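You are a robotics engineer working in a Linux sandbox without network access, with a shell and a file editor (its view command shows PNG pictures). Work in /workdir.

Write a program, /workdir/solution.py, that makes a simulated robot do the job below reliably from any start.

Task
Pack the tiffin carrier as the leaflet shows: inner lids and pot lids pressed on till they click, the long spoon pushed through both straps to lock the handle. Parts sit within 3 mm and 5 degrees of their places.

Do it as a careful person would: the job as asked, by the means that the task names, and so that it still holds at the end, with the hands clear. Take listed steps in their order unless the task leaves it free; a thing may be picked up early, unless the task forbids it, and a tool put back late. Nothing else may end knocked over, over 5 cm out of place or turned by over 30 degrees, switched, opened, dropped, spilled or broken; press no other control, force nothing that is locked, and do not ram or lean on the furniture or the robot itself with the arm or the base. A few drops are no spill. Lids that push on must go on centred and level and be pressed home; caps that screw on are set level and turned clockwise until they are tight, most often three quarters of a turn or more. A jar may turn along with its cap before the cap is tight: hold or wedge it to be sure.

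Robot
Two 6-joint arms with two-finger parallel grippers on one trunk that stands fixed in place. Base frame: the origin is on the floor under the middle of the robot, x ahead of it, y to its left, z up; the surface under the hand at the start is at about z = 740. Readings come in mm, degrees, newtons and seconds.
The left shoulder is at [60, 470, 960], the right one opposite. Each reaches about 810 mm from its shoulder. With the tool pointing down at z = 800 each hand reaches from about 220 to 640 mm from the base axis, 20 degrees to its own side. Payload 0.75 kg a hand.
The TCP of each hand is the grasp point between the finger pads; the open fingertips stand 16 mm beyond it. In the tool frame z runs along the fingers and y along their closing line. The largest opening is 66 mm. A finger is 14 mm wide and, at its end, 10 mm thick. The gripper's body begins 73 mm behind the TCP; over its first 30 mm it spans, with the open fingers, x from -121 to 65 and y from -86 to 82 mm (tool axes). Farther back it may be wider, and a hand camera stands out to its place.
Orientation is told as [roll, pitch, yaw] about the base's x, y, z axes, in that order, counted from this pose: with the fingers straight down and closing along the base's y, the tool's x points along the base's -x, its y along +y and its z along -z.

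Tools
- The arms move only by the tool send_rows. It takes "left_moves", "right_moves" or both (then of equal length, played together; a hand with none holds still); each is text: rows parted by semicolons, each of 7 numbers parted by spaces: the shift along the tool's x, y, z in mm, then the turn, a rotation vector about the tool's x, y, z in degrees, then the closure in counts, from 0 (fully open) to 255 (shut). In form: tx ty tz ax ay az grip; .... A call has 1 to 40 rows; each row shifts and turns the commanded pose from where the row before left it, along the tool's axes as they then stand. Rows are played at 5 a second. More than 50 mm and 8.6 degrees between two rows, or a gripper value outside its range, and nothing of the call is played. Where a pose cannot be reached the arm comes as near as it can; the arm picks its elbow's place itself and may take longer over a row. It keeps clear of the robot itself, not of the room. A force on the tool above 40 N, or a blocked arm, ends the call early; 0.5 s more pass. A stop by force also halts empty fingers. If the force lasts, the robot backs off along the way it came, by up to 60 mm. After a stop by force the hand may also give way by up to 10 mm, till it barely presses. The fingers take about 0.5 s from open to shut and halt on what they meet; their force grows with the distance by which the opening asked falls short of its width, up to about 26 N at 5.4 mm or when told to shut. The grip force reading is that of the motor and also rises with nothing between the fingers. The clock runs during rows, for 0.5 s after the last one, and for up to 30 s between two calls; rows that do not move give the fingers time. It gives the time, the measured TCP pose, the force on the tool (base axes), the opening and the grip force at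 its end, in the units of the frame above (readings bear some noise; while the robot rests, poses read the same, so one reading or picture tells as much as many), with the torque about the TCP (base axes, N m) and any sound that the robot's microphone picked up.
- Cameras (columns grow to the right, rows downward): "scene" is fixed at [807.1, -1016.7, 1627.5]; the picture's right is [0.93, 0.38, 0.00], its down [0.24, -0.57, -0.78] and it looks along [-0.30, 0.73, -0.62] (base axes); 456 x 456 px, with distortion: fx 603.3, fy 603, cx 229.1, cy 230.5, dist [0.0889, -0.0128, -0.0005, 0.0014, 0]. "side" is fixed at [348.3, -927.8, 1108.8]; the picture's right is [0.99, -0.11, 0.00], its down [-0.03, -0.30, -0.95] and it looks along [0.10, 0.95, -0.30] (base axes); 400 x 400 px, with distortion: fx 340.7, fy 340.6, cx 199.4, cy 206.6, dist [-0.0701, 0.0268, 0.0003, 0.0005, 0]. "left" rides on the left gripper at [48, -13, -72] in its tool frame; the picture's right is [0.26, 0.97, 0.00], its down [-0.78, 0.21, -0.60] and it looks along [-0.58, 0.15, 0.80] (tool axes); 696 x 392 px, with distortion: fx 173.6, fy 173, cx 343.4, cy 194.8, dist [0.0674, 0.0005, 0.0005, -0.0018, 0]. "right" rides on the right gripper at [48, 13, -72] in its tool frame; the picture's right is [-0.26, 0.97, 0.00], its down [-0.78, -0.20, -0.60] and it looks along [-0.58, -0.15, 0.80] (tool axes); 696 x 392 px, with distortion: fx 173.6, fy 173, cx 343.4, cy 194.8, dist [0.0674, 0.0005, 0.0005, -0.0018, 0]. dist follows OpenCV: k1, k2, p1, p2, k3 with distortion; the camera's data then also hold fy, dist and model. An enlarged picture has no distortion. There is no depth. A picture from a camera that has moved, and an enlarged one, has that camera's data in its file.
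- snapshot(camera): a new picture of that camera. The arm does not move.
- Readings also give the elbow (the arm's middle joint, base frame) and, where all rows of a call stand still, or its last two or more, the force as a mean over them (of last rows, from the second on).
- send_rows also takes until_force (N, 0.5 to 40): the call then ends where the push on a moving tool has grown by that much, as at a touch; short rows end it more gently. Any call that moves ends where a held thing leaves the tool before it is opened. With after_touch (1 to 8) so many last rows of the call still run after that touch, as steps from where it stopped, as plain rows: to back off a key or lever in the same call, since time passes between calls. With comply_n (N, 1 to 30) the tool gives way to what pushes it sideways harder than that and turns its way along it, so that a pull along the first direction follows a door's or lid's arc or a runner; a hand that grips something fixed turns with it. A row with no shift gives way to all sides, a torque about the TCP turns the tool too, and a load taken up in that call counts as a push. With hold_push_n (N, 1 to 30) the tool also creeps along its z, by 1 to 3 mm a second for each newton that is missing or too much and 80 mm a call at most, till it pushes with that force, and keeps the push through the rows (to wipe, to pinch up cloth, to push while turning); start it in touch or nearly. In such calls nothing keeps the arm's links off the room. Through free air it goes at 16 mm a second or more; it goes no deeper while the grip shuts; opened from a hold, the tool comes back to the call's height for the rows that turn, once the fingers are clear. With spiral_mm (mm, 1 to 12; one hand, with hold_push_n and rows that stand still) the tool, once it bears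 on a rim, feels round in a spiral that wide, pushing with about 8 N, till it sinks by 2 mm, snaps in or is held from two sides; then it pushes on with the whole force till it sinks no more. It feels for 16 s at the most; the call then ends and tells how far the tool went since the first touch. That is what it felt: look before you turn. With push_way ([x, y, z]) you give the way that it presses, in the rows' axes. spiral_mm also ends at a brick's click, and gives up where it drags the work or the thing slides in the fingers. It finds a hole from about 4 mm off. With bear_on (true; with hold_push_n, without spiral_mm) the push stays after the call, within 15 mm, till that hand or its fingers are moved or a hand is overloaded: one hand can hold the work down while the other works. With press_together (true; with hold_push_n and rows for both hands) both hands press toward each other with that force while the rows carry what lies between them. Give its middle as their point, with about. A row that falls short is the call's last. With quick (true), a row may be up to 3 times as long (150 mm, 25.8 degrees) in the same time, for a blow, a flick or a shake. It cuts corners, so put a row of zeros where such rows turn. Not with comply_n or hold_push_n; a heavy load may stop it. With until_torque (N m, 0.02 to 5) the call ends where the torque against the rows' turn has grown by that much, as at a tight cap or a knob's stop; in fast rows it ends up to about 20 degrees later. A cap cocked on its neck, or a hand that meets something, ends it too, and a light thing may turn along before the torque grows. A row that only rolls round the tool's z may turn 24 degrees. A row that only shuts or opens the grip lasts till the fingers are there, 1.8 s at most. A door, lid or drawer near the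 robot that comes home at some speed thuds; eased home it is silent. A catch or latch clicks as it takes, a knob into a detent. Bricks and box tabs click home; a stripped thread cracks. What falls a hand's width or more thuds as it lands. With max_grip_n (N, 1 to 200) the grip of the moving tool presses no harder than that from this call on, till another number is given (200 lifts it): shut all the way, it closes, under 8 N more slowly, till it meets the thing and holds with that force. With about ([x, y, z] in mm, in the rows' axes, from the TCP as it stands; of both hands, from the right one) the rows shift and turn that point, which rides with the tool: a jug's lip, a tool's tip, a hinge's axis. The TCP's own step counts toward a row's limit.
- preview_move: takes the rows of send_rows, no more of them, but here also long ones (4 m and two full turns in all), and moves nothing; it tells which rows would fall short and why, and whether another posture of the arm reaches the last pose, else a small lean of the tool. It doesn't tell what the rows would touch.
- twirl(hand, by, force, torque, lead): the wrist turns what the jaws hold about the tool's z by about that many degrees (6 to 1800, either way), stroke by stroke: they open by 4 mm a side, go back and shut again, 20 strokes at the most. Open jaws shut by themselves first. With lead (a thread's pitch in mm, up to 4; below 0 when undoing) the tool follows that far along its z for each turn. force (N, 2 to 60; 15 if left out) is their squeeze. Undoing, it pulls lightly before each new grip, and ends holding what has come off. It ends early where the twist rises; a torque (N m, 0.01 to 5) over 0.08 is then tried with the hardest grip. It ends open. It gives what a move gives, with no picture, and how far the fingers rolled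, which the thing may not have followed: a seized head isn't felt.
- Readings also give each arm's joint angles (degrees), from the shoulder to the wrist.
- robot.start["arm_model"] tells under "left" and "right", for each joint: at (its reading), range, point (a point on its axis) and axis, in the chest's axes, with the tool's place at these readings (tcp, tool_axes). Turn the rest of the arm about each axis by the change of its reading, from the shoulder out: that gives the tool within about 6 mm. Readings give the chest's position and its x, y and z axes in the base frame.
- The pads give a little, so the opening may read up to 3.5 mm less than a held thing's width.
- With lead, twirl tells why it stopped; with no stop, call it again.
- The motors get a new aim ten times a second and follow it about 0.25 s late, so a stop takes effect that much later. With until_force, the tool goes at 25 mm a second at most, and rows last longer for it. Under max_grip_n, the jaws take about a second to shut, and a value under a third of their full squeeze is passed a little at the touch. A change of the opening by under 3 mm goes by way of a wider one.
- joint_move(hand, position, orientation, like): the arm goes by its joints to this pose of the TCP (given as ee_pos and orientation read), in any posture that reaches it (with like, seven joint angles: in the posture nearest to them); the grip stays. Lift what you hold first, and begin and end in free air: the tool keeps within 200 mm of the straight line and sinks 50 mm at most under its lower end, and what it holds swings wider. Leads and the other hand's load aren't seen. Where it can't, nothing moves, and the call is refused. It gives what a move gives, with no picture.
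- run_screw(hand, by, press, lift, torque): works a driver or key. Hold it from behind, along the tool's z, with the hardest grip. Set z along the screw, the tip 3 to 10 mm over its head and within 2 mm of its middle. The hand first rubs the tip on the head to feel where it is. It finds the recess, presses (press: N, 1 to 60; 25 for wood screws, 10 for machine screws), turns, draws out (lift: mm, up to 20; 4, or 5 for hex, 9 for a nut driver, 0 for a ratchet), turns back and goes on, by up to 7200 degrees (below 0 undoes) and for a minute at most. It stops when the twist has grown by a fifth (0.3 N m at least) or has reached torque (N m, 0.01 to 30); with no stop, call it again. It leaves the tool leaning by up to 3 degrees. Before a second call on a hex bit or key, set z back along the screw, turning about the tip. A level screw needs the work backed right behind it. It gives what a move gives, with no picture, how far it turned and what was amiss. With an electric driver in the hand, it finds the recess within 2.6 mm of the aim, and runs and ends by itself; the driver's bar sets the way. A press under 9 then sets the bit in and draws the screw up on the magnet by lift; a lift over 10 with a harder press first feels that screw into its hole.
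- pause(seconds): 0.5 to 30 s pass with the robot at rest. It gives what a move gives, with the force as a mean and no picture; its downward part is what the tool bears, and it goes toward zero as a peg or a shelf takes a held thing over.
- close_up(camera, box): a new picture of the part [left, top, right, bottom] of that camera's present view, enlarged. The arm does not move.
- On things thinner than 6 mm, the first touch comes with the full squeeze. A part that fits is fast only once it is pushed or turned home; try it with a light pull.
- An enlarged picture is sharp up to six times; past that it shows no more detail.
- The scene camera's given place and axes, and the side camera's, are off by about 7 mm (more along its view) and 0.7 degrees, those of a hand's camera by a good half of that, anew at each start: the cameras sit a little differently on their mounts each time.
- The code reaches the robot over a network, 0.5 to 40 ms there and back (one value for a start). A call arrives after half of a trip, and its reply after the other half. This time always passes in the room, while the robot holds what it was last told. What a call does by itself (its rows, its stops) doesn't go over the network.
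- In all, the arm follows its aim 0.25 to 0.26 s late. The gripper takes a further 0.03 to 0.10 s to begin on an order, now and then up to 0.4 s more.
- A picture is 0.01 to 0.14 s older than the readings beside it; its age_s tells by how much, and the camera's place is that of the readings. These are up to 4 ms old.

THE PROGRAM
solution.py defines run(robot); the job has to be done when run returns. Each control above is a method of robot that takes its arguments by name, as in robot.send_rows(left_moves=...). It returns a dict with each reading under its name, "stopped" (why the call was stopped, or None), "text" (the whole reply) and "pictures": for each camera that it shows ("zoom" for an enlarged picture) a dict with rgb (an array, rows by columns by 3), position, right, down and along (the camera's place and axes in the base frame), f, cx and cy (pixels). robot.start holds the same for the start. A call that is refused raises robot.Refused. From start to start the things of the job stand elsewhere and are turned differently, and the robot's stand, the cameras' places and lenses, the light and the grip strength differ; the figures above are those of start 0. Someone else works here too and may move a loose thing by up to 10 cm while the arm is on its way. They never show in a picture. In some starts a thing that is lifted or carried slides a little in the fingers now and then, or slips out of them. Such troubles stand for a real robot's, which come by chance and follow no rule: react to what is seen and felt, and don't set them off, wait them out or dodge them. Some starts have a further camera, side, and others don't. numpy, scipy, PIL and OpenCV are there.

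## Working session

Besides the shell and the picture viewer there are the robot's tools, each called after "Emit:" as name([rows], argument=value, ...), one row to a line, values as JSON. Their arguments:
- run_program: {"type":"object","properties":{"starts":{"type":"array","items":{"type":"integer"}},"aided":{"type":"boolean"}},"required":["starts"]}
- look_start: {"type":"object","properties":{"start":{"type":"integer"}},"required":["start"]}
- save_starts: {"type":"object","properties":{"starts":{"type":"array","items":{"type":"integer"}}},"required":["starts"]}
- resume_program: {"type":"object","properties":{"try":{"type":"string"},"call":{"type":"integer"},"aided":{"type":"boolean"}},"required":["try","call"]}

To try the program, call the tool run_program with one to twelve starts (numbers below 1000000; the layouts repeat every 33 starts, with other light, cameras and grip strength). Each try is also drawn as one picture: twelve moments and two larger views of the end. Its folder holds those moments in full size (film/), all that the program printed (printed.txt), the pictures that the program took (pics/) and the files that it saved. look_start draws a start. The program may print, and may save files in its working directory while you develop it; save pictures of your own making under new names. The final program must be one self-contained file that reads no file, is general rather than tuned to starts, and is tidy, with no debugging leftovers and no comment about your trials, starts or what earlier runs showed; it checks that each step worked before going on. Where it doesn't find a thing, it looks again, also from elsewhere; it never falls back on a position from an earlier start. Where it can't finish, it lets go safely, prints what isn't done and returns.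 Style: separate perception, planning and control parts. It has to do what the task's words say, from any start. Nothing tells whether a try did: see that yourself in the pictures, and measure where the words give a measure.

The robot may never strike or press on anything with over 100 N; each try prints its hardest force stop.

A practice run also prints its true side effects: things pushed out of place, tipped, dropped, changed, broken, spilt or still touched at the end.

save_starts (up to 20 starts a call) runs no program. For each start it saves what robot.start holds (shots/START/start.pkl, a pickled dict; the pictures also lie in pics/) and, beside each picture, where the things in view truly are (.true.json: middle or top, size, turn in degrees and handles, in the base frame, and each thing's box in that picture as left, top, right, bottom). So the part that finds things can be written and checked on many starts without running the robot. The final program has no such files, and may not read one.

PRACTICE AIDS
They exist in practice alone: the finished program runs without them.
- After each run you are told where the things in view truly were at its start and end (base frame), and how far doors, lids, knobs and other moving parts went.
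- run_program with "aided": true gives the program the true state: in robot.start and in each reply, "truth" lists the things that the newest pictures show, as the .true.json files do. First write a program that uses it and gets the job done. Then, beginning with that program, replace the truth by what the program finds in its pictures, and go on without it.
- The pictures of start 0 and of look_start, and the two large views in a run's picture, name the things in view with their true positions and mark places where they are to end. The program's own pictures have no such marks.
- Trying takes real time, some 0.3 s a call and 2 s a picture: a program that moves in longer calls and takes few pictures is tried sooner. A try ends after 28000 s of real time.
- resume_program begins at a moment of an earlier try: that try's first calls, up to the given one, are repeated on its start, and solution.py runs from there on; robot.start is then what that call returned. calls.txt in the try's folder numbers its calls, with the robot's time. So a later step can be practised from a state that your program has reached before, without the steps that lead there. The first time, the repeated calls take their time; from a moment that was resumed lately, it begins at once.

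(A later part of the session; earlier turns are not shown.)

```bash
cd /workdir; cat src/a_geometry.py src/b_things.py
```

```text
"""Pack the tiffin carrier in the order that its leaflet shows.

The file has five parts: geometry, the models of the things, perception (poses from the hand
cameras), planning (grasps and clear paths), and control (the arms and the job itself).
Lengths are in mm and angles in radians unless a name says degrees; poses are 4 x 4 matrices.
"""
import itertools
from contextlib import suppress
from dataclasses import dataclass, field, replace
from functools import lru_cache

import cv2
import numpy as np
from numpy import degrees as deg, radians as rad
from numpy.linalg import inv, norm
from scipy import fft
from scipy.spatial import ConvexHull, cKDTree
from scipy.spatial.transform import Rotation


# ======================================================================================
# Geometry and arm kinematics
# ======================================================================================

def pose(rotation=np.eye(3), place=(0, 0, 0)):
    T = np.eye(4)
    T[:3, :3], T[:3, 3] = rotation, place
    return T


def shift(x=0.0, y=0.0, z=0.0):
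    return pose(place=(x, y, z))


def turn(axis, angle):
    """Turn(s) about the axis 'x', 'y' or 'z'; the angle may be an array."""
    i, j = {"x": (1, 2), "y": (2, 0), "z": (0, 1)}[axis]
    T = np.tile(np.eye(4), np.shape(angle) + (1, 1))
    T[..., i, i] = T[..., j, j] = np.cos(angle)
    T[..., j, i] = np.sin(angle)
    T[..., i, j] = -np.sin(angle)
    return T


def twist(step):
    """The pose of a shift step[:3] with a rotation vector step[3:]."""
    return pose(cv2.Rodrigues(np.array(step[3:], float))[0], step[:3])


def untwist(T):
    return np.r_[T[:3, 3], Rotation.from_matrix(T[:3, :3]).as_rotvec()]


def apply(T, points):
    return np.asarray(points) @ T[:3, :3].T + T[:3, 3]


def unit(v):
    return v / (norm(v, axis=-1, keepdims=True) + 1e-12)


def wrap(angle):
    return (angle + np.pi) % (2 * np.pi) - np.pi


def yaw_of(T):
    return np.arctan2(T[1, 0], T[0, 0])


def lean_of(T):
    """The angle between a pose's z and the vertical."""
    return np.arccos(np.clip(T[2, 2], -1, 1))


def upright(T):
    return shift(*T[:3, 3]) @ turn("z", yaw_of(T))


def at(T, place):
    """The pose T with its origin put at another place."""
    return pose(T[:3, :3], place)


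def levelled(T, like):
    """The pose T turned the shortest way till its z runs along that of another pose."""
    axis = np.cross(T[:3, 2], like[:3, 2])
    return at(twist(np.r_[0, 0, 0, unit(axis) * np.arctan2(norm(axis), T[:3, 2] @ like[:3, 2])]) @ T, T[:3, 3])


def settled(T, seat):
    """The pose T come to rest in a seat's plane."""
    return at(levelled(T, seat), apply(seat, apply(inv(seat), T[:3, 3]) * [1, 1, 0]))


UP = np.array([0.0, 0.0, 1.0])
DOWN = np.diag([-1.0, 1.0, -1.0, 1.0])
SHOULDER = {"left": np.array([60.0, 470.0, 960.0]), "right": np.array([60.0, -470.0, 960.0])}
UPPER_ARM, UPPER_ARM_BEND, FOREARM, HAND = np.hypot(300, 60), np.arctan2(60, 300), 300.0, 200.0
FINGERTIP = 16.0


def tool(heading, tilt, lean=0.0):
    """A tool pointing down, tilted ahead about its closing line and leaned sideways."""
    return turn("z", heading) @ turn("x", lean) @ turn("y", -tilt) @ DOWN


def elbow_of(side, q):
    q = np.asarray(q)
    upper = turn("z", q[..., 0]) @ turn("y", q[..., 1] + UPPER_ARM_BEND)
    return SHOULDER[side] + UPPER_ARM * upper[..., :3, 2]


def forward(side, q):
    """Tool pose(s) of joint angles."""
    q = np.asarray(q)
    forearm = turn("z", q[..., 0]) @ turn("y", q[..., 1] + q[..., 2])
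    T = forearm @ turn("z", q[..., 3]) @ turn("y", q[..., 4]) @ turn("z", q[..., 5])
    T[..., :3, 3] = elbow_of(side, q) + FOREARM * forearm[..., :3, 2] + HAND * T[..., :3, 2]
    return T


def wrist_of(T):
    return T[..., :3, 3] - HAND * T[..., :3, 2]


def inverse(side, T):
    """Joint angles (elbow up) of tool pose(s); the arm stretches towards what is too far."""
    w = wrist_of(T) - SHOULDER[side]
    d = norm(w, axis=-1)
    raised = np.arccos(np.clip((UPPER_ARM**2 + d**2 - FOREARM**2) / (2 * UPPER_ARM * d), -1, 1))
    bent = np.arccos(np.clip((d**2 - UPPER_ARM**2 - FOREARM**2) / (2 * UPPER_ARM * FOREARM), -1, 1))
    q0 = np.arctan2(w[..., 1], w[..., 0])
    q1 = np.arctan2(np.hypot(w[..., 0], w[..., 1]), w[..., 2]) - raised - UPPER_ARM_BEND
    q2 = bent + UPPER_ARM_BEND
    M = np.swapaxes(turn("z", q0) @ turn("y", q1 + q2), -1, -2) @ T
    return np.stack([q0, q1, q2, np.arctan2(M[..., 1, 2], M[..., 0, 2]),
                     np.arccos(np.clip(M[..., 2, 2], -1, 1)),
                     np.arctan2(M[..., 2, 1], -M[..., 2, 0])], -1)


def jacobian(side, q, point):
    """How a point that rides with the tool moves with each joint."""
    local = inv(forward(side, q)) @ np.r_[point, 1]
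    return ((forward(side, q + 1e-5 * np.eye(6)) @ local)[:, :3] - point).T / 1e-5


def blend(A, B, fractions):
    """Poses on the straight way from A to B."""
    f = np.asarray(fractions, float)[:, None]
    w = Rotation.from_matrix(B[:3, :3] @ A[:3, :3].T).as_rotvec()
    T = np.tile(np.eye(4), (len(f), 1, 1))
    T[:, :3, :3] = Rotation.from_rotvec(f * w).as_matrix() @ A[:3, :3]
    T[:, :3, 3] = A[:3, 3] + f * (B[:3, 3] - A[:3, 3])
    return T


def separation(A, B):
    """Distance and angle between two poses."""
    cosine = (np.trace(A[:3, :3].T @ B[:3, :3]) - 1) / 2
    return norm(A[:3, 3] - B[:3, 3]), np.arccos(np.clip(cosine, -1, 1))


def densify(poses, step, angle):
    """The poses with others between them, no more than step and angle apart."""
    out = [poses[0][None]]
    for A, B in zip(poses[:-1], poses[1:]):
        d, a = separation(A, B)
        n = int(max(1, np.ceil(d / step), np.ceil(a / angle)))
        out.append(blend(A, B, np.arange(1, n + 1) / n))
    return np.concatenate(out)


def ring(radius, z, count):
    a = (np.arange(count) + 0.5) * 2 * np.pi / count
    return np.stack([radius * np.cos(a), radius * np.sin(a), np.full(count, float(z))], 1)


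def box(xs, ys, zs):
    return np.array(list(itertools.product(xs, ys, zs)), float)


class Hull:
    """A convex body; a hollow one can be looked into from above."""

    def __init__(self, corners, hollow=False):
        hull = ConvexHull(np.asarray(corners, float))
        self.corners = hull.points[hull.vertices]
        self.planes = np.unique(hull.equations.round(4), axis=0).astype(np.float32)
        self.hollow = hollow

    def distance(self, points):
        """A lower bound of the points' distances; below zero inside."""
        return (points @ self.planes[:, :3].T + self.planes[:, 3]).max(-1)

    def hides(self, eye, points, swell=0.0, short=0.0):
        """Which points have the body, swollen by so many mm, between the eye and a place `short` of them."""
        rays = points - eye
        at_eye = self.planes[:, :3] @ eye + self.planes[:, 3] - swell
        rate = (rays - short * unit(rays)) @ self.planes[:, :3].T + 1e-9
        entries = np.where(rate < 0, -at_eye / rate, 0)
        leave = np.where(rate > 0, -at_eye / rate, 1).min(1)
        crossed = np.maximum(entries.max(1), 0) < np.minimum(leave, 1)
        if self.hollow:
            crossed &= (self.planes[entries.argmax(1), 2] < 0.99) | (self.distance(points) > -2.2)
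        return crossed


# ======================================================================================
# The things: sizes, bodies and grasps
# ======================================================================================
# A round thing has its origin under its middle. The frame's, the handle's and the spoon's x
# runs along the line through the two straps, towards the spoon's bowl.

BOARD_TOP, TABLE_TOP = 750.0, 740.0
BOARD_HALF = np.array([430.0, 175.0])
STRAP_AT, STRAP_HALF, STRAP_TOP, STRAP_HOLE = 61.5, 9.0, 250.0, 236.0
FRAME_FLOOR, TIER_PITCH, TIER_HEIGHT, TIER_FLOOR, TIER_LEDGE = 4.0, 49.0, 54.0, 4.0, 31.0
POT_AT, POT_HEIGHT, POT_PLUG = 26.7, 25.0, 3.0
LID_HEIGHT = 28.0
HANDLE_GRIP = 46.0
SPOON_TIP, SPOON_BOWL, SPOON_DEPTH, SPOON_HOME = -100.0, 78.0, 6.0, 22.0
SPOON_ON_REST = shift(17, 0, 18)


def lathe(profile, spacing=7.0):
    """Points on the surface that a profile of (radius, z) sweeps about z."""
    points = []
    for a, b in zip(np.array(profile[:-1], float), np.array(profile[1:], float)):
        for f in np.linspace(0, 1, int(norm(b - a) / (1.6 * spacing)) + 2):
            r, z = a + f * (b - a)
            points.append(ring(r, z, int(2 * np.pi * r / spacing) + 4))
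    return np.unique(np.concatenate(points).round(2), axis=0)


def span(a, b, spacing=6.0):
    return np.linspace(a, b, int(abs(b - a) / spacing) + 2)


def rings(*levels, count=20):
    """Points on circles of (radius, z)."""
    return np.concatenate([ring(r, z, count) for r, z in levels])


def rod(*levels):
    """Points on circles of (radius, x) about the x axis."""
    return rings(*levels, count=16)[:, [2, 0, 1]]


# An edge is a row of 10: a point, the normals of the two faces that meet there, and how it looks
# (a bead is a rolled rim, which shows as a bright line).
ANY, BEAD, DARK, GREEN, BLUE = range(5)


def outline(corners, look=ANY, spacing=3.5):
    """The edges of a convex body; those that make its silhouette are chosen when it is seen."""
    hull, rows = ConvexHull(corners), []
    normals = hull.equations[:, :3]
    for face, k in itertools.product(range(len(normals)), range(3)):
        other = hull.neighbors[face, k]
        if other > face and normals[face] @ normals[other] < 0.9999:
            a, b = hull.points[np.delete(hull.simplices[face], k)]
            count = max(1, round(norm(b - a) / spacing))
            rows += [np.r_[a + (i + 0.5) / count * (b - a), normals[face], normals[other], look] for i in range(count)]
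    return np.array(rows)


def wire(a, b, radius):
    """The edges along a round wire between two points."""
    way = unit(np.subtract(b, a))
    circle = ring(radius, 0, 12) @ np.linalg.svd(way[None])[2][[1, 2, 0]]
    edges = outline(np.r_[a + circle, b + circle], spacing=4)
    return edges[np.abs(edges[:, 3:9].reshape(-1, 2, 3) @ way).max(1) < 0.1]


def crease(points, outwards, look=ANY):
    """A level edge that shows from every side, given its points and the way across it at each."""
    return np.c_[points, 0.01 * unit(outwards) + UP, 0.01 * unit(outwards) - UP, np.full(len(points), look)]


def rim(radius, z, count, look=ANY):
    return crease(ring(radius, z, count), ring(1, 0, count), look)


@dataclass(eq=False)
class Grasp:
    """The tool's pose in the thing's axes, and the openings before, in and after the hold."""
    pose: np.ndarray
    open_to: float
    width: float
    free_at: float
    cost: float = 0.0


def fingertips_at(place, tilt, heading=0.0, lean=0.0):
    """The tool pose whose fingertips' lowest corner is level with the place."""
    return shift(*place) @ shift(z=6 * abs(np.sin(tilt))) @ tool(heading, tilt, lean) @ shift(z=-FINGERTIP)


TILTS = rad([-30, -15, 0, 8, 15, 22, 30, 40, 50, 58])


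def tilt_cost(tilt):
    """Far tilted, the hand's camera sees a round thing edge on."""
    return 2.5 * tilt**2 - 3.0 * min(tilt, 0) + 60 * max(tilt - rad(32), 0)**2


def rim_grasps(radius, top, depth, open_to, free_at):
    """Pinches of a wall, reaching so deep below its top."""
    return [Grasp(fingertips_at((radius, way * 0.4 * depth * np.tan(tilt), top - depth), tilt, way * np.pi / 2),
                  open_to, 3.0, free_at, 2 * tilt_cost(tilt)) for tilt in TILTS[:-2] for way in (1, -1)]


def middle_grasps(z, width, open_to, free_at, reach=5.0):
    """Grasps across a round thing's axis, which crosses the pads `reach` behind their tips."""
    return [Grasp(shift(x=reach * np.sin(tilt)) @ fingertips_at((0, 0, z), tilt), open_to, width, free_at,
                  tilt_cost(tilt)) for tilt in TILTS]


def bar_grasps(place, width, open_to, free_at, leans, cost=0.0):
    return [Grasp(shift(*place) @ tool(np.pi, tilt, lean) @ shift(z=-6), open_to, width, free_at,
                  cost + tilt_cost(tilt) + 6 * lean**2)
            for tilt in TILTS[2:-2] for lean in rad(leans)]


@dataclass(eq=False)
class Shape:
    """`turns` is the number of turns about z under which it looks the same; if all (0), so many `samples` are tried."""
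    cloud: np.ndarray
    hulls: list
    edges: np.ndarray
    height: float
    radius: float
    grasps: list = field(default_factory=list)
    turns: int = 0
    samples: int = 36

    def symmetries(self):
        count = self.turns or self.samples
        return turn("z", np.arange(count) * 2 * np.pi / count)

    def leeway(self, sideways, height, lean, yaw):
        """How far off its pose may be, in mm and degrees; what lies on its round shaft may roll."""
        return np.array([sideways, sideways, height, max(lean, 8 * (self.turns == 1)), lean, yaw * (self.turns > 0)])


def tier_shape():
    edges = np.r_[rim(57.3, 53, 96, BEAD), outline(rings((54, 0), (58, 5), (58.4, 53), (57.6, 54.1), count=72), spacing=5)]
    return Shape(lathe([(54, 0), (58, 5), (58, 54)]), [Hull(rings((54, 0), (58.5, 5), (58.5, 54)), hollow=True)],
                 edges, TIER_HEIGHT, 58.5, rim_grasps(57.0, TIER_HEIGHT, 14, 22, 14))


def pot_shape():
    edges = np.r_[rim(23.35, 24.1, 64, BEAD), outline(rings((21.7, 2), (24.3, 24), (23.6, 25.1), count=48))]
    return Shape(lathe([(22.2, 0), (24.5, 25)], 5), [Hull(rings((22.2, 0), (24.5, 25)), hollow=True)],
                 edges, POT_HEIGHT, 24.5, rim_grasps(23.0, POT_HEIGHT, 11, 16, 9), samples=72)


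def lid_shape(radius, low, high, dome_top, knob, top, look):
    """A lid whose rim spans the heights from low to high, with a knob on its dome."""
    cloud = lathe([(radius, 0), (radius, high), (knob, dome_top), (knob, top), (0, top)])
    hulls = [Hull(rings((radius, low), (radius, high), (knob, dome_top))), Hull(rings((knob, dome_top), (knob, top)))]
    edges = outline(rings((radius, low), (radius, high), count=64), look, 6)
    return Shape(cloud, hulls, edges, top, radius, middle_grasps(dome_top + 2.5, 2 * knob, 2 * knob + 20, 2 * knob + 10))


def carrier_lid_shape():
    lid = lid_shape(58, 4, 7, 13.5, 14, LID_HEIGHT, ANY)
    knob = outline(rings((14, 13.5), (14, 26), (12.4, 27.6), count=32), DARK, 2.5)
    return replace(lid, edges=np.r_[lid.edges, rim(58, 7, 64), knob[knob[:, 2] > 14]], samples=90)


def frame_shape():
    sides = [x + np.array([-1.5, 1.5]) for x in (-STRAP_AT, STRAP_AT)]
    straps = [np.r_[box(xs, [-9, 9], [0, STRAP_TOP - 5.5]), box(xs, [-5, 5], [STRAP_TOP])] for xs in sides]
    cloud = np.concatenate([box(xs, [-9, 0, 9], span(7, STRAP_TOP)) for xs in sides] + [lathe([(61, 3), (58, 7)])])
    bore = rod((4.65, 0))
    holes = [np.c_[bore + [x, 0, STRAP_HOLE], np.tile([face, 0, 0], (len(bore), 1)), -unit(bore), np.full(len(bore), ANY)]
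             for xs in sides for x, face in zip(xs, (-1, 1))]
    foot = outline(rings((60.4, 1.8), (60.6, 4), count=64), spacing=6)
    edges = np.concatenate([outline(strap, spacing=6) for strap in straps] + holes + [foot])
    return Shape(cloud, [Hull(strap) for strap in straps], edges, STRAP_TOP, 63, turns=2)


def handle_shape():
    plate = box([-71, 71], [-16, 16], [0, 3])
    grip = rod((6.5, -28), (8, -26.5), (8, 26.5), (6.5, 28)) + [0, 0, HANDLE_GRIP]
    cloud = np.concatenate([box(span(-71, 71), [-16, 0, 16], [3]), box([-46, 46], [-13, 13], span(3, 36)),
                            box(span(-38, 38), [-7, 7], [40, 53])])
    slots = [crease(box([x + side * 2.7], span(-9, 9, 2), [3]), np.array([[side, 0, 0]] * 11))
             for x in (-STRAP_AT, STRAP_AT) for side in (-1, 1)]
    bends = box([-1, 1], [-1, 1], [1])[:, None] * [(45.5, 13, 5), (42.4, 11.3, 32), (30, 4.5, 42.5)]
    legs = [wire(a, b, 1.7) for leg in bends for a, b in zip(leg[:-1], leg[1:])]
    edges = np.concatenate([outline(plate), outline(grip, DARK, 2.5), *slots, *legs])
    return Shape(cloud, [Hull(plate), Hull(grip)], edges, 54, 73,
                 bar_grasps((12, 0, HANDLE_GRIP), 16, 40, 28, [-30, -15, 0, 15, 30]), turns=2)


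def spoon_shape():
    shaft = rod((1, SPOON_TIP), (3, SPOON_TIP + 7), (3, 56))
    bowl = np.r_[ring(1, 0, 32) * [22, 15, 0] + [SPOON_BOWL, 0, 0], [[SPOON_BOWL, 0, -SPOON_DEPTH]]]
    cloud = np.concatenate([box(span(SPOON_TIP, 56), [-3, 3], [3]), bowl])
    deep, shallow = (bar_grasps((SPOON_BOWL, 0, z), 30, 50, 42, [0], cost=z) for z in (0, 7))
    return Shape(cloud, [Hull(shaft), Hull(bowl)], np.r_[outline(shaft), outline(bowl)], 0, 100, deep + shallow, turns=1)


def rest_shape():
    base = box([-66, 66], [-17, 17], [0, 4])
    cloud = np.concatenate([box(span(-66, 66), [-17, 0, 17], [4]), box([-64, -56, 56, 64], span(-15, 15), [20])])
    return Shape(cloud, [Hull(base)], outline(base), 20, 68, turns=2)


def board_shape():
    slab = box(*(np.outer(BOARD_HALF, [-1, 1])), [TABLE_TOP - BOARD_TOP, 0])
    return Shape(slab, [], outline(slab, BLUE, 12), 0, 0, turns=2)


SHAPES = {
    "frame": frame_shape(), "tier": tier_shape(), "pot": pot_shape(), "handle": handle_shape(),
    "inner lid": lid_shape(53.5, 0, 2, 2, 8, 17, ANY), "pot lid": lid_shape(24.5, POT_PLUG, 6, 6, 7, 20, GREEN),
    "carrier lid": carrier_lid_shape(), "spoon": spoon_shape(), "rest": rest_shape(), "board": board_shape(),
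}


@dataclass(eq=False)
class Thing:
    name: str
    kind: str
    pose: np.ndarray
    packed: bool = False
    closed: bool = False

    @property
    def shape(self):
        return SHAPES[self.kind]

    @property
    def place(self):
        return self.pose[:3, 3]

    def cloud(self):
        return apply(self.pose, self.shape.cloud)


def called(things, name):
    return next((thing for thing in things if thing.name == name), None)


@dataclass
class Step:
    """One step of the leaflet: a thing, its seat in the frame's axes, and the tier or frame that it goes `into`.

    A lid that clicks names the thing that it `closes`.
    """
    name: str
    kind: str
    seat: np.ndarray
    into: str
    closes: str = None


def leaflet():
    rice, dal, rasam, empty, lid = FRAME_FLOOR + TIER_PITCH * np.arange(5)
    pots = empty + TIER_FLOOR
    pot_lids = pots + POT_HEIGHT - POT_PLUG
    return [
        Step("rice tier", "tier", shift(z=rice), "frame"),
        Step("dal tier", "tier", shift(z=dal), "rice tier"),
        Step("dal tier's inner lid", "inner lid", shift(z=dal + TIER_LEDGE), "dal tier", "dal tier"),
        Step("rasam tier", "tier", shift(z=rasam), "dal tier"),
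        Step("rasam tier's inner lid", "inner lid", shift(z=rasam + TIER_LEDGE), "rasam tier", "rasam tier"),
        Step("empty tier", "tier", shift(z=empty), "rasam tier"),
        Step("cashew pot", "pot", shift(POT_AT, 0, pots), "empty tier"),
        Step("spice pot", "pot", shift(-POT_AT, 0, pots), "empty tier"),
        Step("cashew pot's lid", "pot lid", shift(POT_AT, 0, pot_lids), "empty tier", "cashew pot"),
        Step("spice pot's lid", "pot lid", shift(-POT_AT, 0, pot_lids), "empty tier", "spice pot"),
        Step("carrier lid", "carrier lid", shift(z=lid), "empty tier"),
        Step("handle", "handle", shift(z=lid + LID_HEIGHT), "frame"),
        Step("spoon", "spoon", shift(SPOON_HOME, 0, STRAP_HOLE), "frame"),
    ]


@lru_cache(maxsize=None)
def finger_hulls(opening):
    """The two fingers, in the tool's axes."""
    levels = [(FINGERTIP, 6, 0, 3), (0, 11, 0, 10), (-30, 22, 3, 21), (-50, 30, 5, 27), (-73, 26, 5, 28)]
    corners = np.concatenate([box([-w, w], [opening / 2 + a, opening / 2 + b], [z]) for z, w, a, b in levels])
    return [Hull(corners), Hull(corners * [1, -1, 1])]


@lru_cache(maxsize=None)
def jaws_hull(opening):
    """The two fingers with the gap between them."""
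    return Hull(np.concatenate([finger.corners for finger in finger_hulls(opening)]))


def finger_edges(opening):
    """The two straight edges of each fingertip that stand against the background in the hand's camera."""
    back, rows = span(2, 18, 2), []
    for x, y, dx, dy, out in ((5.05, 0.5, 0.157, 0.595, (1, 0.3, 0)), (-5.0, -0.2, -0.46, 0.138, (0, -1, 0))):
        across = unit(np.cross([dx, dy, -1], out))
        outward = unit(np.cross(across, [dx, dy, -1]))
        points = np.c_[x + dx * back, opening / 2 + y + dy * back, FINGERTIP - back]
        rows.append(np.c_[points, np.tile(np.r_[0.01 * outward + across, 0.01 * outward - across, DARK], (len(back), 1))])
    one = np.concatenate(rows)
    return np.r_[one, one * [1, -1, 1, 1, -1, 1, 1, -1, 1, 1]]


@lru_cache(maxsize=None)
def body_hulls(side):
    """The gripper's rail, motor and two cameras, in the tool's axes."""
    camera_y = 13 if side == "right" else -13
    return [Hull(box([-36, 30], [-79, 79], [-100, -73])), Hull(box([-40, 24], [-30, 30], [-200, -100])),
            Hull(box([-120, -38], [-27, 27], [-146, -97])),
            Hull(box([20, 66], [camera_y - 15, camera_y + 15], [-98, -70]))]
```

```bash
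cd /workdir; cat src/c_perception.py src/f_control.py
```

```text
# ======================================================================================
# Perception: models' edges fitted to the hand cameras' pictures
# ======================================================================================

def camera_pose(picture):
    u, _, v = np.linalg.svd(np.transpose([picture["right"], picture["down"], picture["along"]]))
    return pose(u @ v, picture["position"])


class Unknown:
    """Some numbers to be fitted: their present values and how far off zero they may be."""

    def __init__(self, spread):
        self.spread = np.array(spread, float)
        self.error = np.zeros(len(spread))


class ArmModel(Unknown):
    """Where a hand and its camera truly are, given the motors' readings.

    The errors are those of the joints' zeros, of the arm's foot and of the camera's mount.
    The tool is reckoned between the fingertips, which lie a little beside the wrist's axis.
    """
    BESIDE = shift(3.3, 0.7)

    def __init__(self, side, told_mount):
        super().__init__(np.r_[rad([0.7, 0.7, 0.7, 3, 3, 3]), [5, 5, 5], [4, 4, 4], rad([0.5, 0.5, 0.5])])
        self.side, self.told_mount = side, told_mount

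    def tool(self, q):
        return shift(*self.error[6:9]) @ forward(self.side, q + self.error[:6]) @ self.BESIDE

    def joints(self, T):
        return inverse(self.side, shift(*-self.error[6:9]) @ T @ inv(self.BESIDE)) - self.error[:6]

    def mount(self):
        return shift(*self.error[9:12]) @ inv(self.BESIDE) @ self.told_mount @ twist(np.r_[0, 0, 0, self.error[12:]])

    def joints_in(self, picture):
        return inverse(self.side, camera_pose(picture) @ inv(self.told_mount))


class View:
    """An undistorted picture from a hand's camera."""

    def __init__(self, picture, model, opening):
        self.model, self.opening, self.hand = model, opening, finger_hulls(round(opening))
        self.q = model.joints_in(picture)
        self.read(picture)

    def read(self, picture):
        self.f, self.middle = picture["f"], np.array([picture["cx"], picture["cy"]])
        lab = cv2.cvtColor(np.asarray(picture["rgb"], np.float32) / 255, cv2.COLOR_RGB2Lab)
        self.lab = cv2.GaussianBlur(lab, (0, 0), 0.6)
        self.size = np.array(lab.shape[1::-1])

    def tool(self):
        return self.model.tool(self.q)

    def mount(self):
        return self.model.mount()

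    def camera(self):
        return self.tool() @ self.mount()

    def pixels(self, points):
        """Pixels of points given in the camera's axes."""
        return points[..., :2] / np.maximum(points[..., 2:], 1) * self.f + self.middle

    def colours(self, pixels):
        return cv2.remap(self.lab, pixels.astype(np.float32), None, cv2.INTER_LINEAR, borderMode=cv2.BORDER_REPLICATE)

    def free(self):
        """A mask of the picture without the fingers."""
        mask = np.ones(self.lab.shape[:2], np.uint8)
        for hull in self.hand:
            corners = apply(inv(self.mount()), hull.corners)
            points = np.linspace(corners[:, None], corners[None], 8).reshape(-1, 3)
            cv2.fillConvexPoly(mask, cv2.convexHull(self.pixels(points[points[:, 2] > 5]).astype(np.int32)), 0)
        return mask

    def shows(self, points, others=(), own=()):
        """Which points (camera's axes) are in the picture, and not behind the hand or a (shape, pose) body."""
        pixels = self.pixels(points)
        shown = (points[:, 2] > 15) & ((pixels > 3) & (pixels < self.size - 4)).all(1)
        blockers = [(shape.hulls, inv(T), 1.2, 6) for shape, T in others] + [(shape.hulls, inv(T), -0.8, 6) for shape, T in own]
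        for hulls, from_camera, swell, short in [(self.hand, self.mount(), 1.0, 0), *blockers]:
            for hull in hulls:
                shown[shown] = ~hull.hides(from_camera[:3, 3], apply(from_camera, points[shown]), swell, short)
        return shown


class Watch(View):
    """A picture from afar of the hand that took another view. Its model is how far off its camera is for that hand."""

    def __init__(self, picture, camera, view, doubt=1.0):
        self.model = Unknown(doubt * np.r_[5, 5, 8, rad([0.3, 0.3, 0.3])])
        self.working, side = view.tool(), view.model.side
        self.told_mount = inv(self.working) @ camera
        joints = apply(inv(self.working), [wrist_of(self.working), elbow_of(side, view.q), SHOULDER[side]])
        knuckles = joints[:, None] + box(*[[-35, 35]] * 3)
        self.hand = [*view.hand, *body_hulls(side), *(Hull(np.r_[a, b]) for a, b in zip(knuckles[:-1], knuckles[1:]))]
        self.read(picture)

    def tool(self):
        return self.working

    def mount(self):
        return self.told_mount @ twist(self.model.error)

    def move(self, change):
        """Moves the camera along with what it was fitted to."""
        self.told_mount = inv(self.working) @ change @ self.working @ self.told_mount


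class Target(Unknown):
    """A rigid group of (shape, pose) parts. With a parent, it rides on that target and starts in its axes."""

    def __init__(self, parts, start, spread, pivot=(0, 0, 0), parent=None):
        super().__init__(np.r_[spread[:3], rad(spread[3:])])
        self.parts, self.start, self.parent = parts, start, parent
        self.to_pivot, self.from_pivot = shift(*pivot), shift(*np.negative(pivot))
        self.seen = self.agreement = 0.0

    def pose(self):
        own = self.start @ self.to_pivot @ twist(self.error) @ self.from_pivot
        return self.parent.pose() @ own if self.parent else own

    def in_camera(self, view):
        return inv(view.camera()) @ self.pose()

    def bodies(self, view):
        T = self.in_camera(view)
        return [(shape, T @ part) for shape, part in self.parts]

    def edges(self, view, others):
        """The edges that show past other bodies: points, tangents and outward ways in the camera's axes, and looks.

        Where an edge lies against another body it is left out.
        """
        own = self.bodies(view)
        parts = [silhouette(shape.edges, T) for shape, T in own]
        rows, owners = np.concatenate(parts), np.repeat(np.arange(len(own)), [len(part) for part in parts])
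        shown = view.shows(rows[:, :3], others, own)
        for k, (shape, T) in enumerate([*own, *others]):
            for hull in shape.hulls:
                shown[shown] = (owners[shown] == k) | (np.abs(hull.distance(apply(inv(T), rows[shown, :3]))) > 2.0)
        return rows[shown]

    @property
    def found(self):
        return self.seen >= 20 and self.agreement > 0.6

    @property
    def absent(self):
        return self.seen >= 40 and self.agreement < 0.45


class Fingers(Target):
    """The fingertips, whose place in the picture tells how the camera sits on the hand."""

    def __init__(self):
        super().__init__([], np.eye(4), np.zeros(6))

    def in_camera(self, view):
        return inv(view.mount())

    def edges(self, view, others):
        return silhouette(finger_edges(view.opening), self.in_camera(view))


def silhouette(edges, T):
    """Of a shape's edges, those that part a face seen from a face turned away, as the camera has them."""
    eye = inv(T)[:3, 3] - edges[:, :3]
    edges = edges[(edges[:, 3:6] * eye).sum(1) * (edges[:, 6:9] * eye).sum(1) < 0]
    one, other = edges[:, 3:6] @ T[:3, :3].T, edges[:, 6:9] @ T[:3, :3].T
    return np.c_[apply(T, edges[:, :3]), unit(np.cross(one, other)), unit(one + other), edges[:, 9]]


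FINEST_MM, FINEST_PIXELS = 0.3, 0.5
OUTWARD_CHANGE = {DARK: [1, 0, 0], GREEN: [0, 1, 0], BLUE: [0, 0, 1]}


def edge_strengths(profiles, looks):
    """How much each place on the colour profiles looks like the edge that is sought there."""
    change = profiles[:, 8:-4] - profiles[:, 4:-8]
    strength = norm(change, axis=2)
    for look, way in OUTWARD_CHANGE.items():
        strength[looks == look] = change[looks == look] @ way
    light = cv2.blur(profiles[..., 0], (3, 1))
    sides = light[:, :-12], light[:, 12:]
    bright = light[:, 6:-6] - 0.7 * np.maximum(*sides) - 0.3 * np.minimum(*sides)
    strength[looks == BEAD] = 1.5 * bright[looks == BEAD]
    return strength


class Match:
    """Where a target's edges may truly lie in a view, and how the unknowns would move them.

    Distances count in steps across the edge, each the finest that the picture and the models allow.
    """

    def __init__(self, view, target, others, unknowns, reach=None):
        edges = target.edges(view, others)
        across = np.cross(edges[:, 3:6], unit(edges[:, :3]))
        edges = edges[norm(across, axis=1) > 0.12]
        points, pixels = edges[:, :3], view.pixels(edges[:, :3])
        along = unit(view.pixels(points + 0.1 * edges[:, 3:6]) - pixels)
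        normal = along[:, ::-1] * [-1, 1]
        normal *= np.sign((normal * (view.pixels(points + 0.1 * edges[:, 6:9]) - pixels)).sum(1, keepdims=True))
        gradient = np.c_[normal, -(normal * points[:, :2]).sum(1) / points[:, 2]] * view.f / points[:, 2:]
        step = np.maximum(FINEST_PIXELS, FINEST_MM * norm(gradient, axis=1))[:, None]
        self.rates = self.differentiate(view, target, unknowns, points, gradient / step)
        self.target, self.view, self.pixels, self.count = target, view, pixels, len(points)
        if reach is None:
            spread = np.concatenate([unknown.spread for unknown in unknowns])
            reach = min(2.5 * norm(self.rates * spread, axis=1).max(initial=0) + 4, 90)
        offsets = np.arange(-int(reach) - 7, int(reach) + 8)
        self.offsets, self.strengths = np.zeros((2, self.count, 6))
        if self.count:
            lines = pixels[:, None] + offsets[:, None] * (step * normal)[:, None]
            profiles = sum(view.colours(lines + k * (step * along)[:, None]) for k in (-2.5, 0, 2.5)) / 3
            self.pick_peaks(edge_strengths(profiles, edges[:, 9]), offsets[7:-7])

    @staticmethod
    def differentiate(view, target, unknowns, points, gradient):
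        back = inv(target.in_camera(view))
        columns = []
        for unknown in unknowns:
            for k, spread in enumerate(unknown.spread):
                if unknown in (target, target.parent, view.model):
                    unknown.error[k] += 1e-5
                    moved = apply(target.in_camera(view) @ back, points)
                    unknown.error[k] -= 1e-5
                    columns.append(((moved - points) * gradient).sum(1) / 1e-5)
                else:
                    columns.append(np.zeros(len(points)))
        return np.transpose(columns)

    def pick_peaks(self, strength, offsets):
        before, here, after = strength[:, :-2], strength[:, 1:-1], strength[:, 2:]
        peaks = np.where((here > before) & (here >= after), np.maximum(here - 1.5, 0), 0)
        exact = offsets + 0.5 * (after - before) / np.maximum(2 * here - before - after, 1e-3)
        best = np.argsort(-peaks, axis=1)[:, :6]
        peaks = np.take_along_axis(peaks, best, 1)
        self.offsets, self.strengths = np.take_along_axis(exact, best, 1) * (peaks > 0), peaks / (peaks + 5)


def stack(matches):
    return [np.concatenate([getattr(m, name) for m in matches]) for name in ("rates", "offsets", "strengths")]


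def scatter_search(rates, offsets, strengths, spread):
    """The change of the unknowns that lays most edges on peaks, by ever finer random trials."""
    random = np.random.default_rng(0)
    keep = random.permutation(len(rates))[:160]
    rates, offsets, strengths = (a[keep].astype(np.float32) for a in (rates * spread, offsets, strengths))
    stiffness = rates.T.astype(float) @ rates / len(rates)
    trials = 1.2 * random.normal(size=(1500, len(spread)))
    for width in np.geomspace(max(np.sqrt(np.trace(stiffness)) / 4, 1.5), 1.2, 4):
        misses = (trials.astype(np.float32) @ rates.T)[..., None] - offsets
        score = (strengths / (1 + (misses / width)**2)).max(2).mean(1) - 0.004 * (trials**2).sum(1)
        best = trials[np.argsort(-score)[:25]]
        jitter = np.linalg.cholesky(inv(8 * stiffness / width**2 + 3 * np.eye(len(spread))))
        trials = np.r_[best, np.repeat(best, 16, axis=0) + random.normal(size=(400, len(spread))) @ jitter.T]
    return best[0] * spread


def pull_to_peaks(rates, offsets, strengths, spread, error, widths):
    """The change of the unknowns that draws the edges onto the peaks near them, and its covariance."""
    rates, change = rates * spread, np.zeros(len(spread))
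    for width in widths:
        misses = offsets - (rates @ change)[:, None]
        pulls = strengths**2 * np.exp(-0.5 * (misses / width)**2)
        pulls /= (pulls.sum(1, keepdims=True) + 0.08) * max(width, 3.0)**2
        stiffness = rates.T @ (rates * pulls.sum(1)[:, None]) + np.eye(len(spread))
        change += np.linalg.solve(stiffness, rates.T @ (pulls * misses).sum(1) - change - error / (spread + 1e-9))
    return change * spread, inv(stiffness) * np.outer(spread, spread)


def fit(views, targets, others=(), unknowns=None, widths=(3, 2, 1.5), search=True):
    """Fits the targets (or other unknowns) to the views; `others` are targets that only hide things.

    Each target is told how many edge points were `seen` and what share of them found `agreement`.
    """
    unknowns = unknowns or targets

    def match(chosen, free, reach):
        matches = []
        for view in views:
            bodies = [(owner, body) for owner in [*targets, *others] for body in owner.bodies(view)]
            matches += [Match(view, target, [body for owner, body in bodies if owner is not target], free, reach)
                        for target in chosen]
        return matches

    for unknown in unknowns if search else ():
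        rates, offsets, strengths = stack(match([unknown] if unknown in targets else targets, [unknown], None))
        if len(rates) > 8:
            unknown.error += scatter_search(rates, offsets, strengths, unknown.spread)
    for width in widths:
        matches = match(targets, unknowns, 2.5 * width + 3)
        spread, error = (np.concatenate([getattr(u, name) for u in unknowns]) for name in ("spread", "error"))
        change, covariance = pull_to_peaks(*stack(matches), spread, error, [width] * 6)
        ends = np.cumsum([len(unknown.spread) for unknown in unknowns])[:-1]
        for unknown, part, doubt in zip(unknowns, np.split(change, ends), np.split(np.sqrt(np.diag(covariance)), ends)):
            unknown.error, unknown.doubt = unknown.error + part, doubt
    for target in targets:
        rates, offsets, strengths = stack([m for m in matches if m.target is target])
        near = np.abs(offsets - (rates @ change)[:, None]) < 2.0
        target.seen, target.agreement = len(rates), (near & (strengths > 0.25)).any(1).sum() / max(len(rates), 1)
    return matches


# ======================================================================================
# Control: one arm
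# ======================================================================================

class Mishap(Exception):
    """Something did not go as planned."""


class NoWay(Mishap):
    """No clear way was found, and nothing has moved."""


class Link:
    """The robot, with its newest readings and the sounds since they were last cleared."""

    def __init__(self, robot):
        self.robot, self.readings, self.sounds = robot, robot.start, ""

    def play(self, side, rows):
        try:
            self.readings = self.robot.send_rows(**{side + "_moves": ";".join(rows)})
        except self.robot.Refused as refusal:
            raise Mishap(f"a move was refused ({refusal})")
        self.sounds += str(self.readings.get("heard") or "")
        return self.readings["stopped"]

    def picture(self, camera, place, points=None):
        """A picture from a camera that has a pose, enlarged on some points as far as they allow."""
        lens = self.robot.start["pictures"][camera]
        size = np.array(lens["rgb"].shape[1::-1])
        seen = apply(inv(place), np.zeros((0, 3)) if points is None else points)
        seen = seen[(seen[:, 2] > 20) & (np.abs(seen[:, :2]) < 0.45 * size / lens["f"] * seen[:, 2:]).all(1)]
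        low, high = np.zeros(2), size
        if len(seen):
            matrix = np.array([[lens["f"], 0, lens["cx"]], [0, lens["fy"], lens["cy"]], [0, 0, 1]])
            pixels = cv2.projectPoints(seen, np.zeros(3), np.zeros(3), matrix, np.array(lens["dist"], float))[0][:, 0]
            margin = 6 + 14 * lens["f"] / np.median(seen[:, 2])
            half = size / 2 * np.clip(((np.ptp(pixels, axis=0) + margin) / size).max(), 1 / 6, 1)
            middle = np.clip((pixels.min(0) + pixels.max(0)) / 2, half, size - half)
            low, high = middle - half, middle + half
        return self.robot.close_up(camera=camera, box=[int(edge) for edge in (*low, *high)])["pictures"]["zoom"]

    def tool(self, side):
        attitude = Rotation.from_euler("xyz", self.readings[side + "_orientation"], degrees=True).as_matrix()
        return pose(attitude @ DOWN[:3, :3], self.readings[side + "_ee_pos"])


def paced(keys, speed):
    """One pose a row along a path, at no more than `speed` mm a row, and slowly at its ends and corners."""
    poses = densify(keys, 1.0, rad(0.3))
    steps = np.diff(poses[:, :3, 3], axis=0)
    turns = np.arccos(np.clip((np.einsum("nij,nij->n", poses[1:, :3, :3], poses[:-1, :3, :3]) - 1) / 2, -1, 1))
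    lengths = np.maximum(np.maximum(norm(steps, axis=1), 280 * turns), 1e-6)
    along = np.r_[0, np.cumsum(lengths)]
    limits = np.full(len(along), float(speed))
    limits[[0, -1]] = min(4, speed)
    real = np.nonzero(norm(steps, axis=1) > 0.05)[0]
    kinks = norm(np.diff(unit(steps[real]), axis=0), axis=1)
    limits[real[1:]] = np.clip(6 / (kinks + 1e-6), min(4, speed), speed)
    speeds = np.sqrt((limits**2 + 14 * np.abs(along[:, None] - along)).min(1))
    times = np.r_[0, np.cumsum(2 * lengths / (speeds[1:] + speeds[:-1]))]
    count = max(1, int(np.ceil(times[-1] - 0.01)))
    return poses[np.minimum(np.searchsorted(times, np.arange(1, count + 1) * times[-1] / count - 1e-9), len(times) - 1)]


class Arm:
    """Moves one hand to true poses, making up for its soft joints' sag and play, and takes its pictures."""
    PLAY = rad([0.15, 0.7, 0.45, 0.15, 0.2, 0.15])
    STIFFNESS = deg([2000, 4500, 2300, 900, 1200, 300])

    def __init__(self, link, side):
        self.link, self.side = link, side
        self.model = ArmModel(side, inv(link.tool(side)) @ camera_pose(link.robot.start["pictures"][side]))
        self.command, self.sag, self.lead, self.closure = self.joints, np.zeros(6), np.zeros(6), 0
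        self.aimed = self.joints

    @property
    def joints(self):
        return inverse(self.side, self.link.tool(self.side))

    @property
    def pose(self):
        return self.model.tool(self.joints)

    @property
    def width(self):
        return self.link.readings[self.side + "_grip_width"]

    def send(self, commands):
        poses = forward(self.side, np.array([self.command, *commands]))
        steps = [untwist(inv(A) @ B) for A, B in zip(poses[:-1], poses[1:])]
        rows = [" ".join(f"{v:.4f}" for v in (*step[:3], *deg(step[3:]))) + f" {self.closure}" for step in steps]
        for first in range(0, len(rows), 40):
            stopped = self.link.play(self.side, rows[first:first + 40])
            if stopped:
                self.command = self.aimed = self.joints
                raise Mishap(stopped)
            self.command = commands[min(first + 40, len(rows)) - 1]

    def drive(self, path):
        """Runs through joint angles, leading each joint by its play in the way that it turns."""
        commands = []
        for q in path:
            change = q - self.aimed
            self.lead = self.lead + np.clip(np.abs(change) / rad(0.12), 0, 1) * (np.sign(change) * self.PLAY - self.lead)
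            self.aimed = q
            commands.append(q + self.lead + self.sag)
        self.send(commands)

    def move(self, *poses, speed=32):
        """Moves through free air, and learns from where the hand ends how the joints sag."""
        self.aimed = begun = self.joints
        self.lead = np.clip(self.command - begun - self.sag, -self.PLAY, self.PLAY)
        self.sag = self.command - begun - self.lead
        self.drive(self.model.joints(paced([self.pose, *poses], speed)))
        turned = np.abs(self.joints - begun)
        gain = np.select([turned > rad(3), turned > rad(0.15)], [0.8, 0.4], 0.25)
        self.sag = self.sag + gain * (self.aimed - self.joints)

    def glide(self, goal, way, distances):
        """Closes in on a pose by short moves, each of which mends the sideways error of the last."""
        for distance in distances:
            self.move(shift(*way * distance) @ goal, speed=4)

    def bear(self, goal, force=0.0):
        """Goes to a pose while in touch with something, and bears down on it with a force (N)."""
        q = self.model.joints(goal)
        aim = q - force * jacobian(self.side, q, goal[:3, 3])[2] / self.STIFFNESS
        size = separation(forward(self.side, aim), forward(self.side, self.aimed))[0]
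        self.drive(np.linspace(self.aimed, aim, int(size / 2.5) + 2)[1:])

    def sink(self, goal, height):
        """Goes down to a pose from a height over it, unless the hand is held up; returns the height that is left."""
        for aim in np.arange(height, -6, -6):
            self.bear(shift(z=aim) @ goal)
            if self.pose[2, 3] - goal[2, 3] > aim + 5:
                break
        return self.pose[2, 3] - goal[2, 3]

    def grip(self, opening):
        self.closure = int(round(np.interp(opening, [0, 10, 17, 33, 49, 66], [255, 220, 190, 128, 64, 0])))
        self.send([self.command])

    def snap(self, points=None):
        return self.link.picture(self.side, self.pose @ self.model.mount(), points)

    def look(self, points=None):
        return View(self.snap(points), self.model, max(self.width, 0))
```

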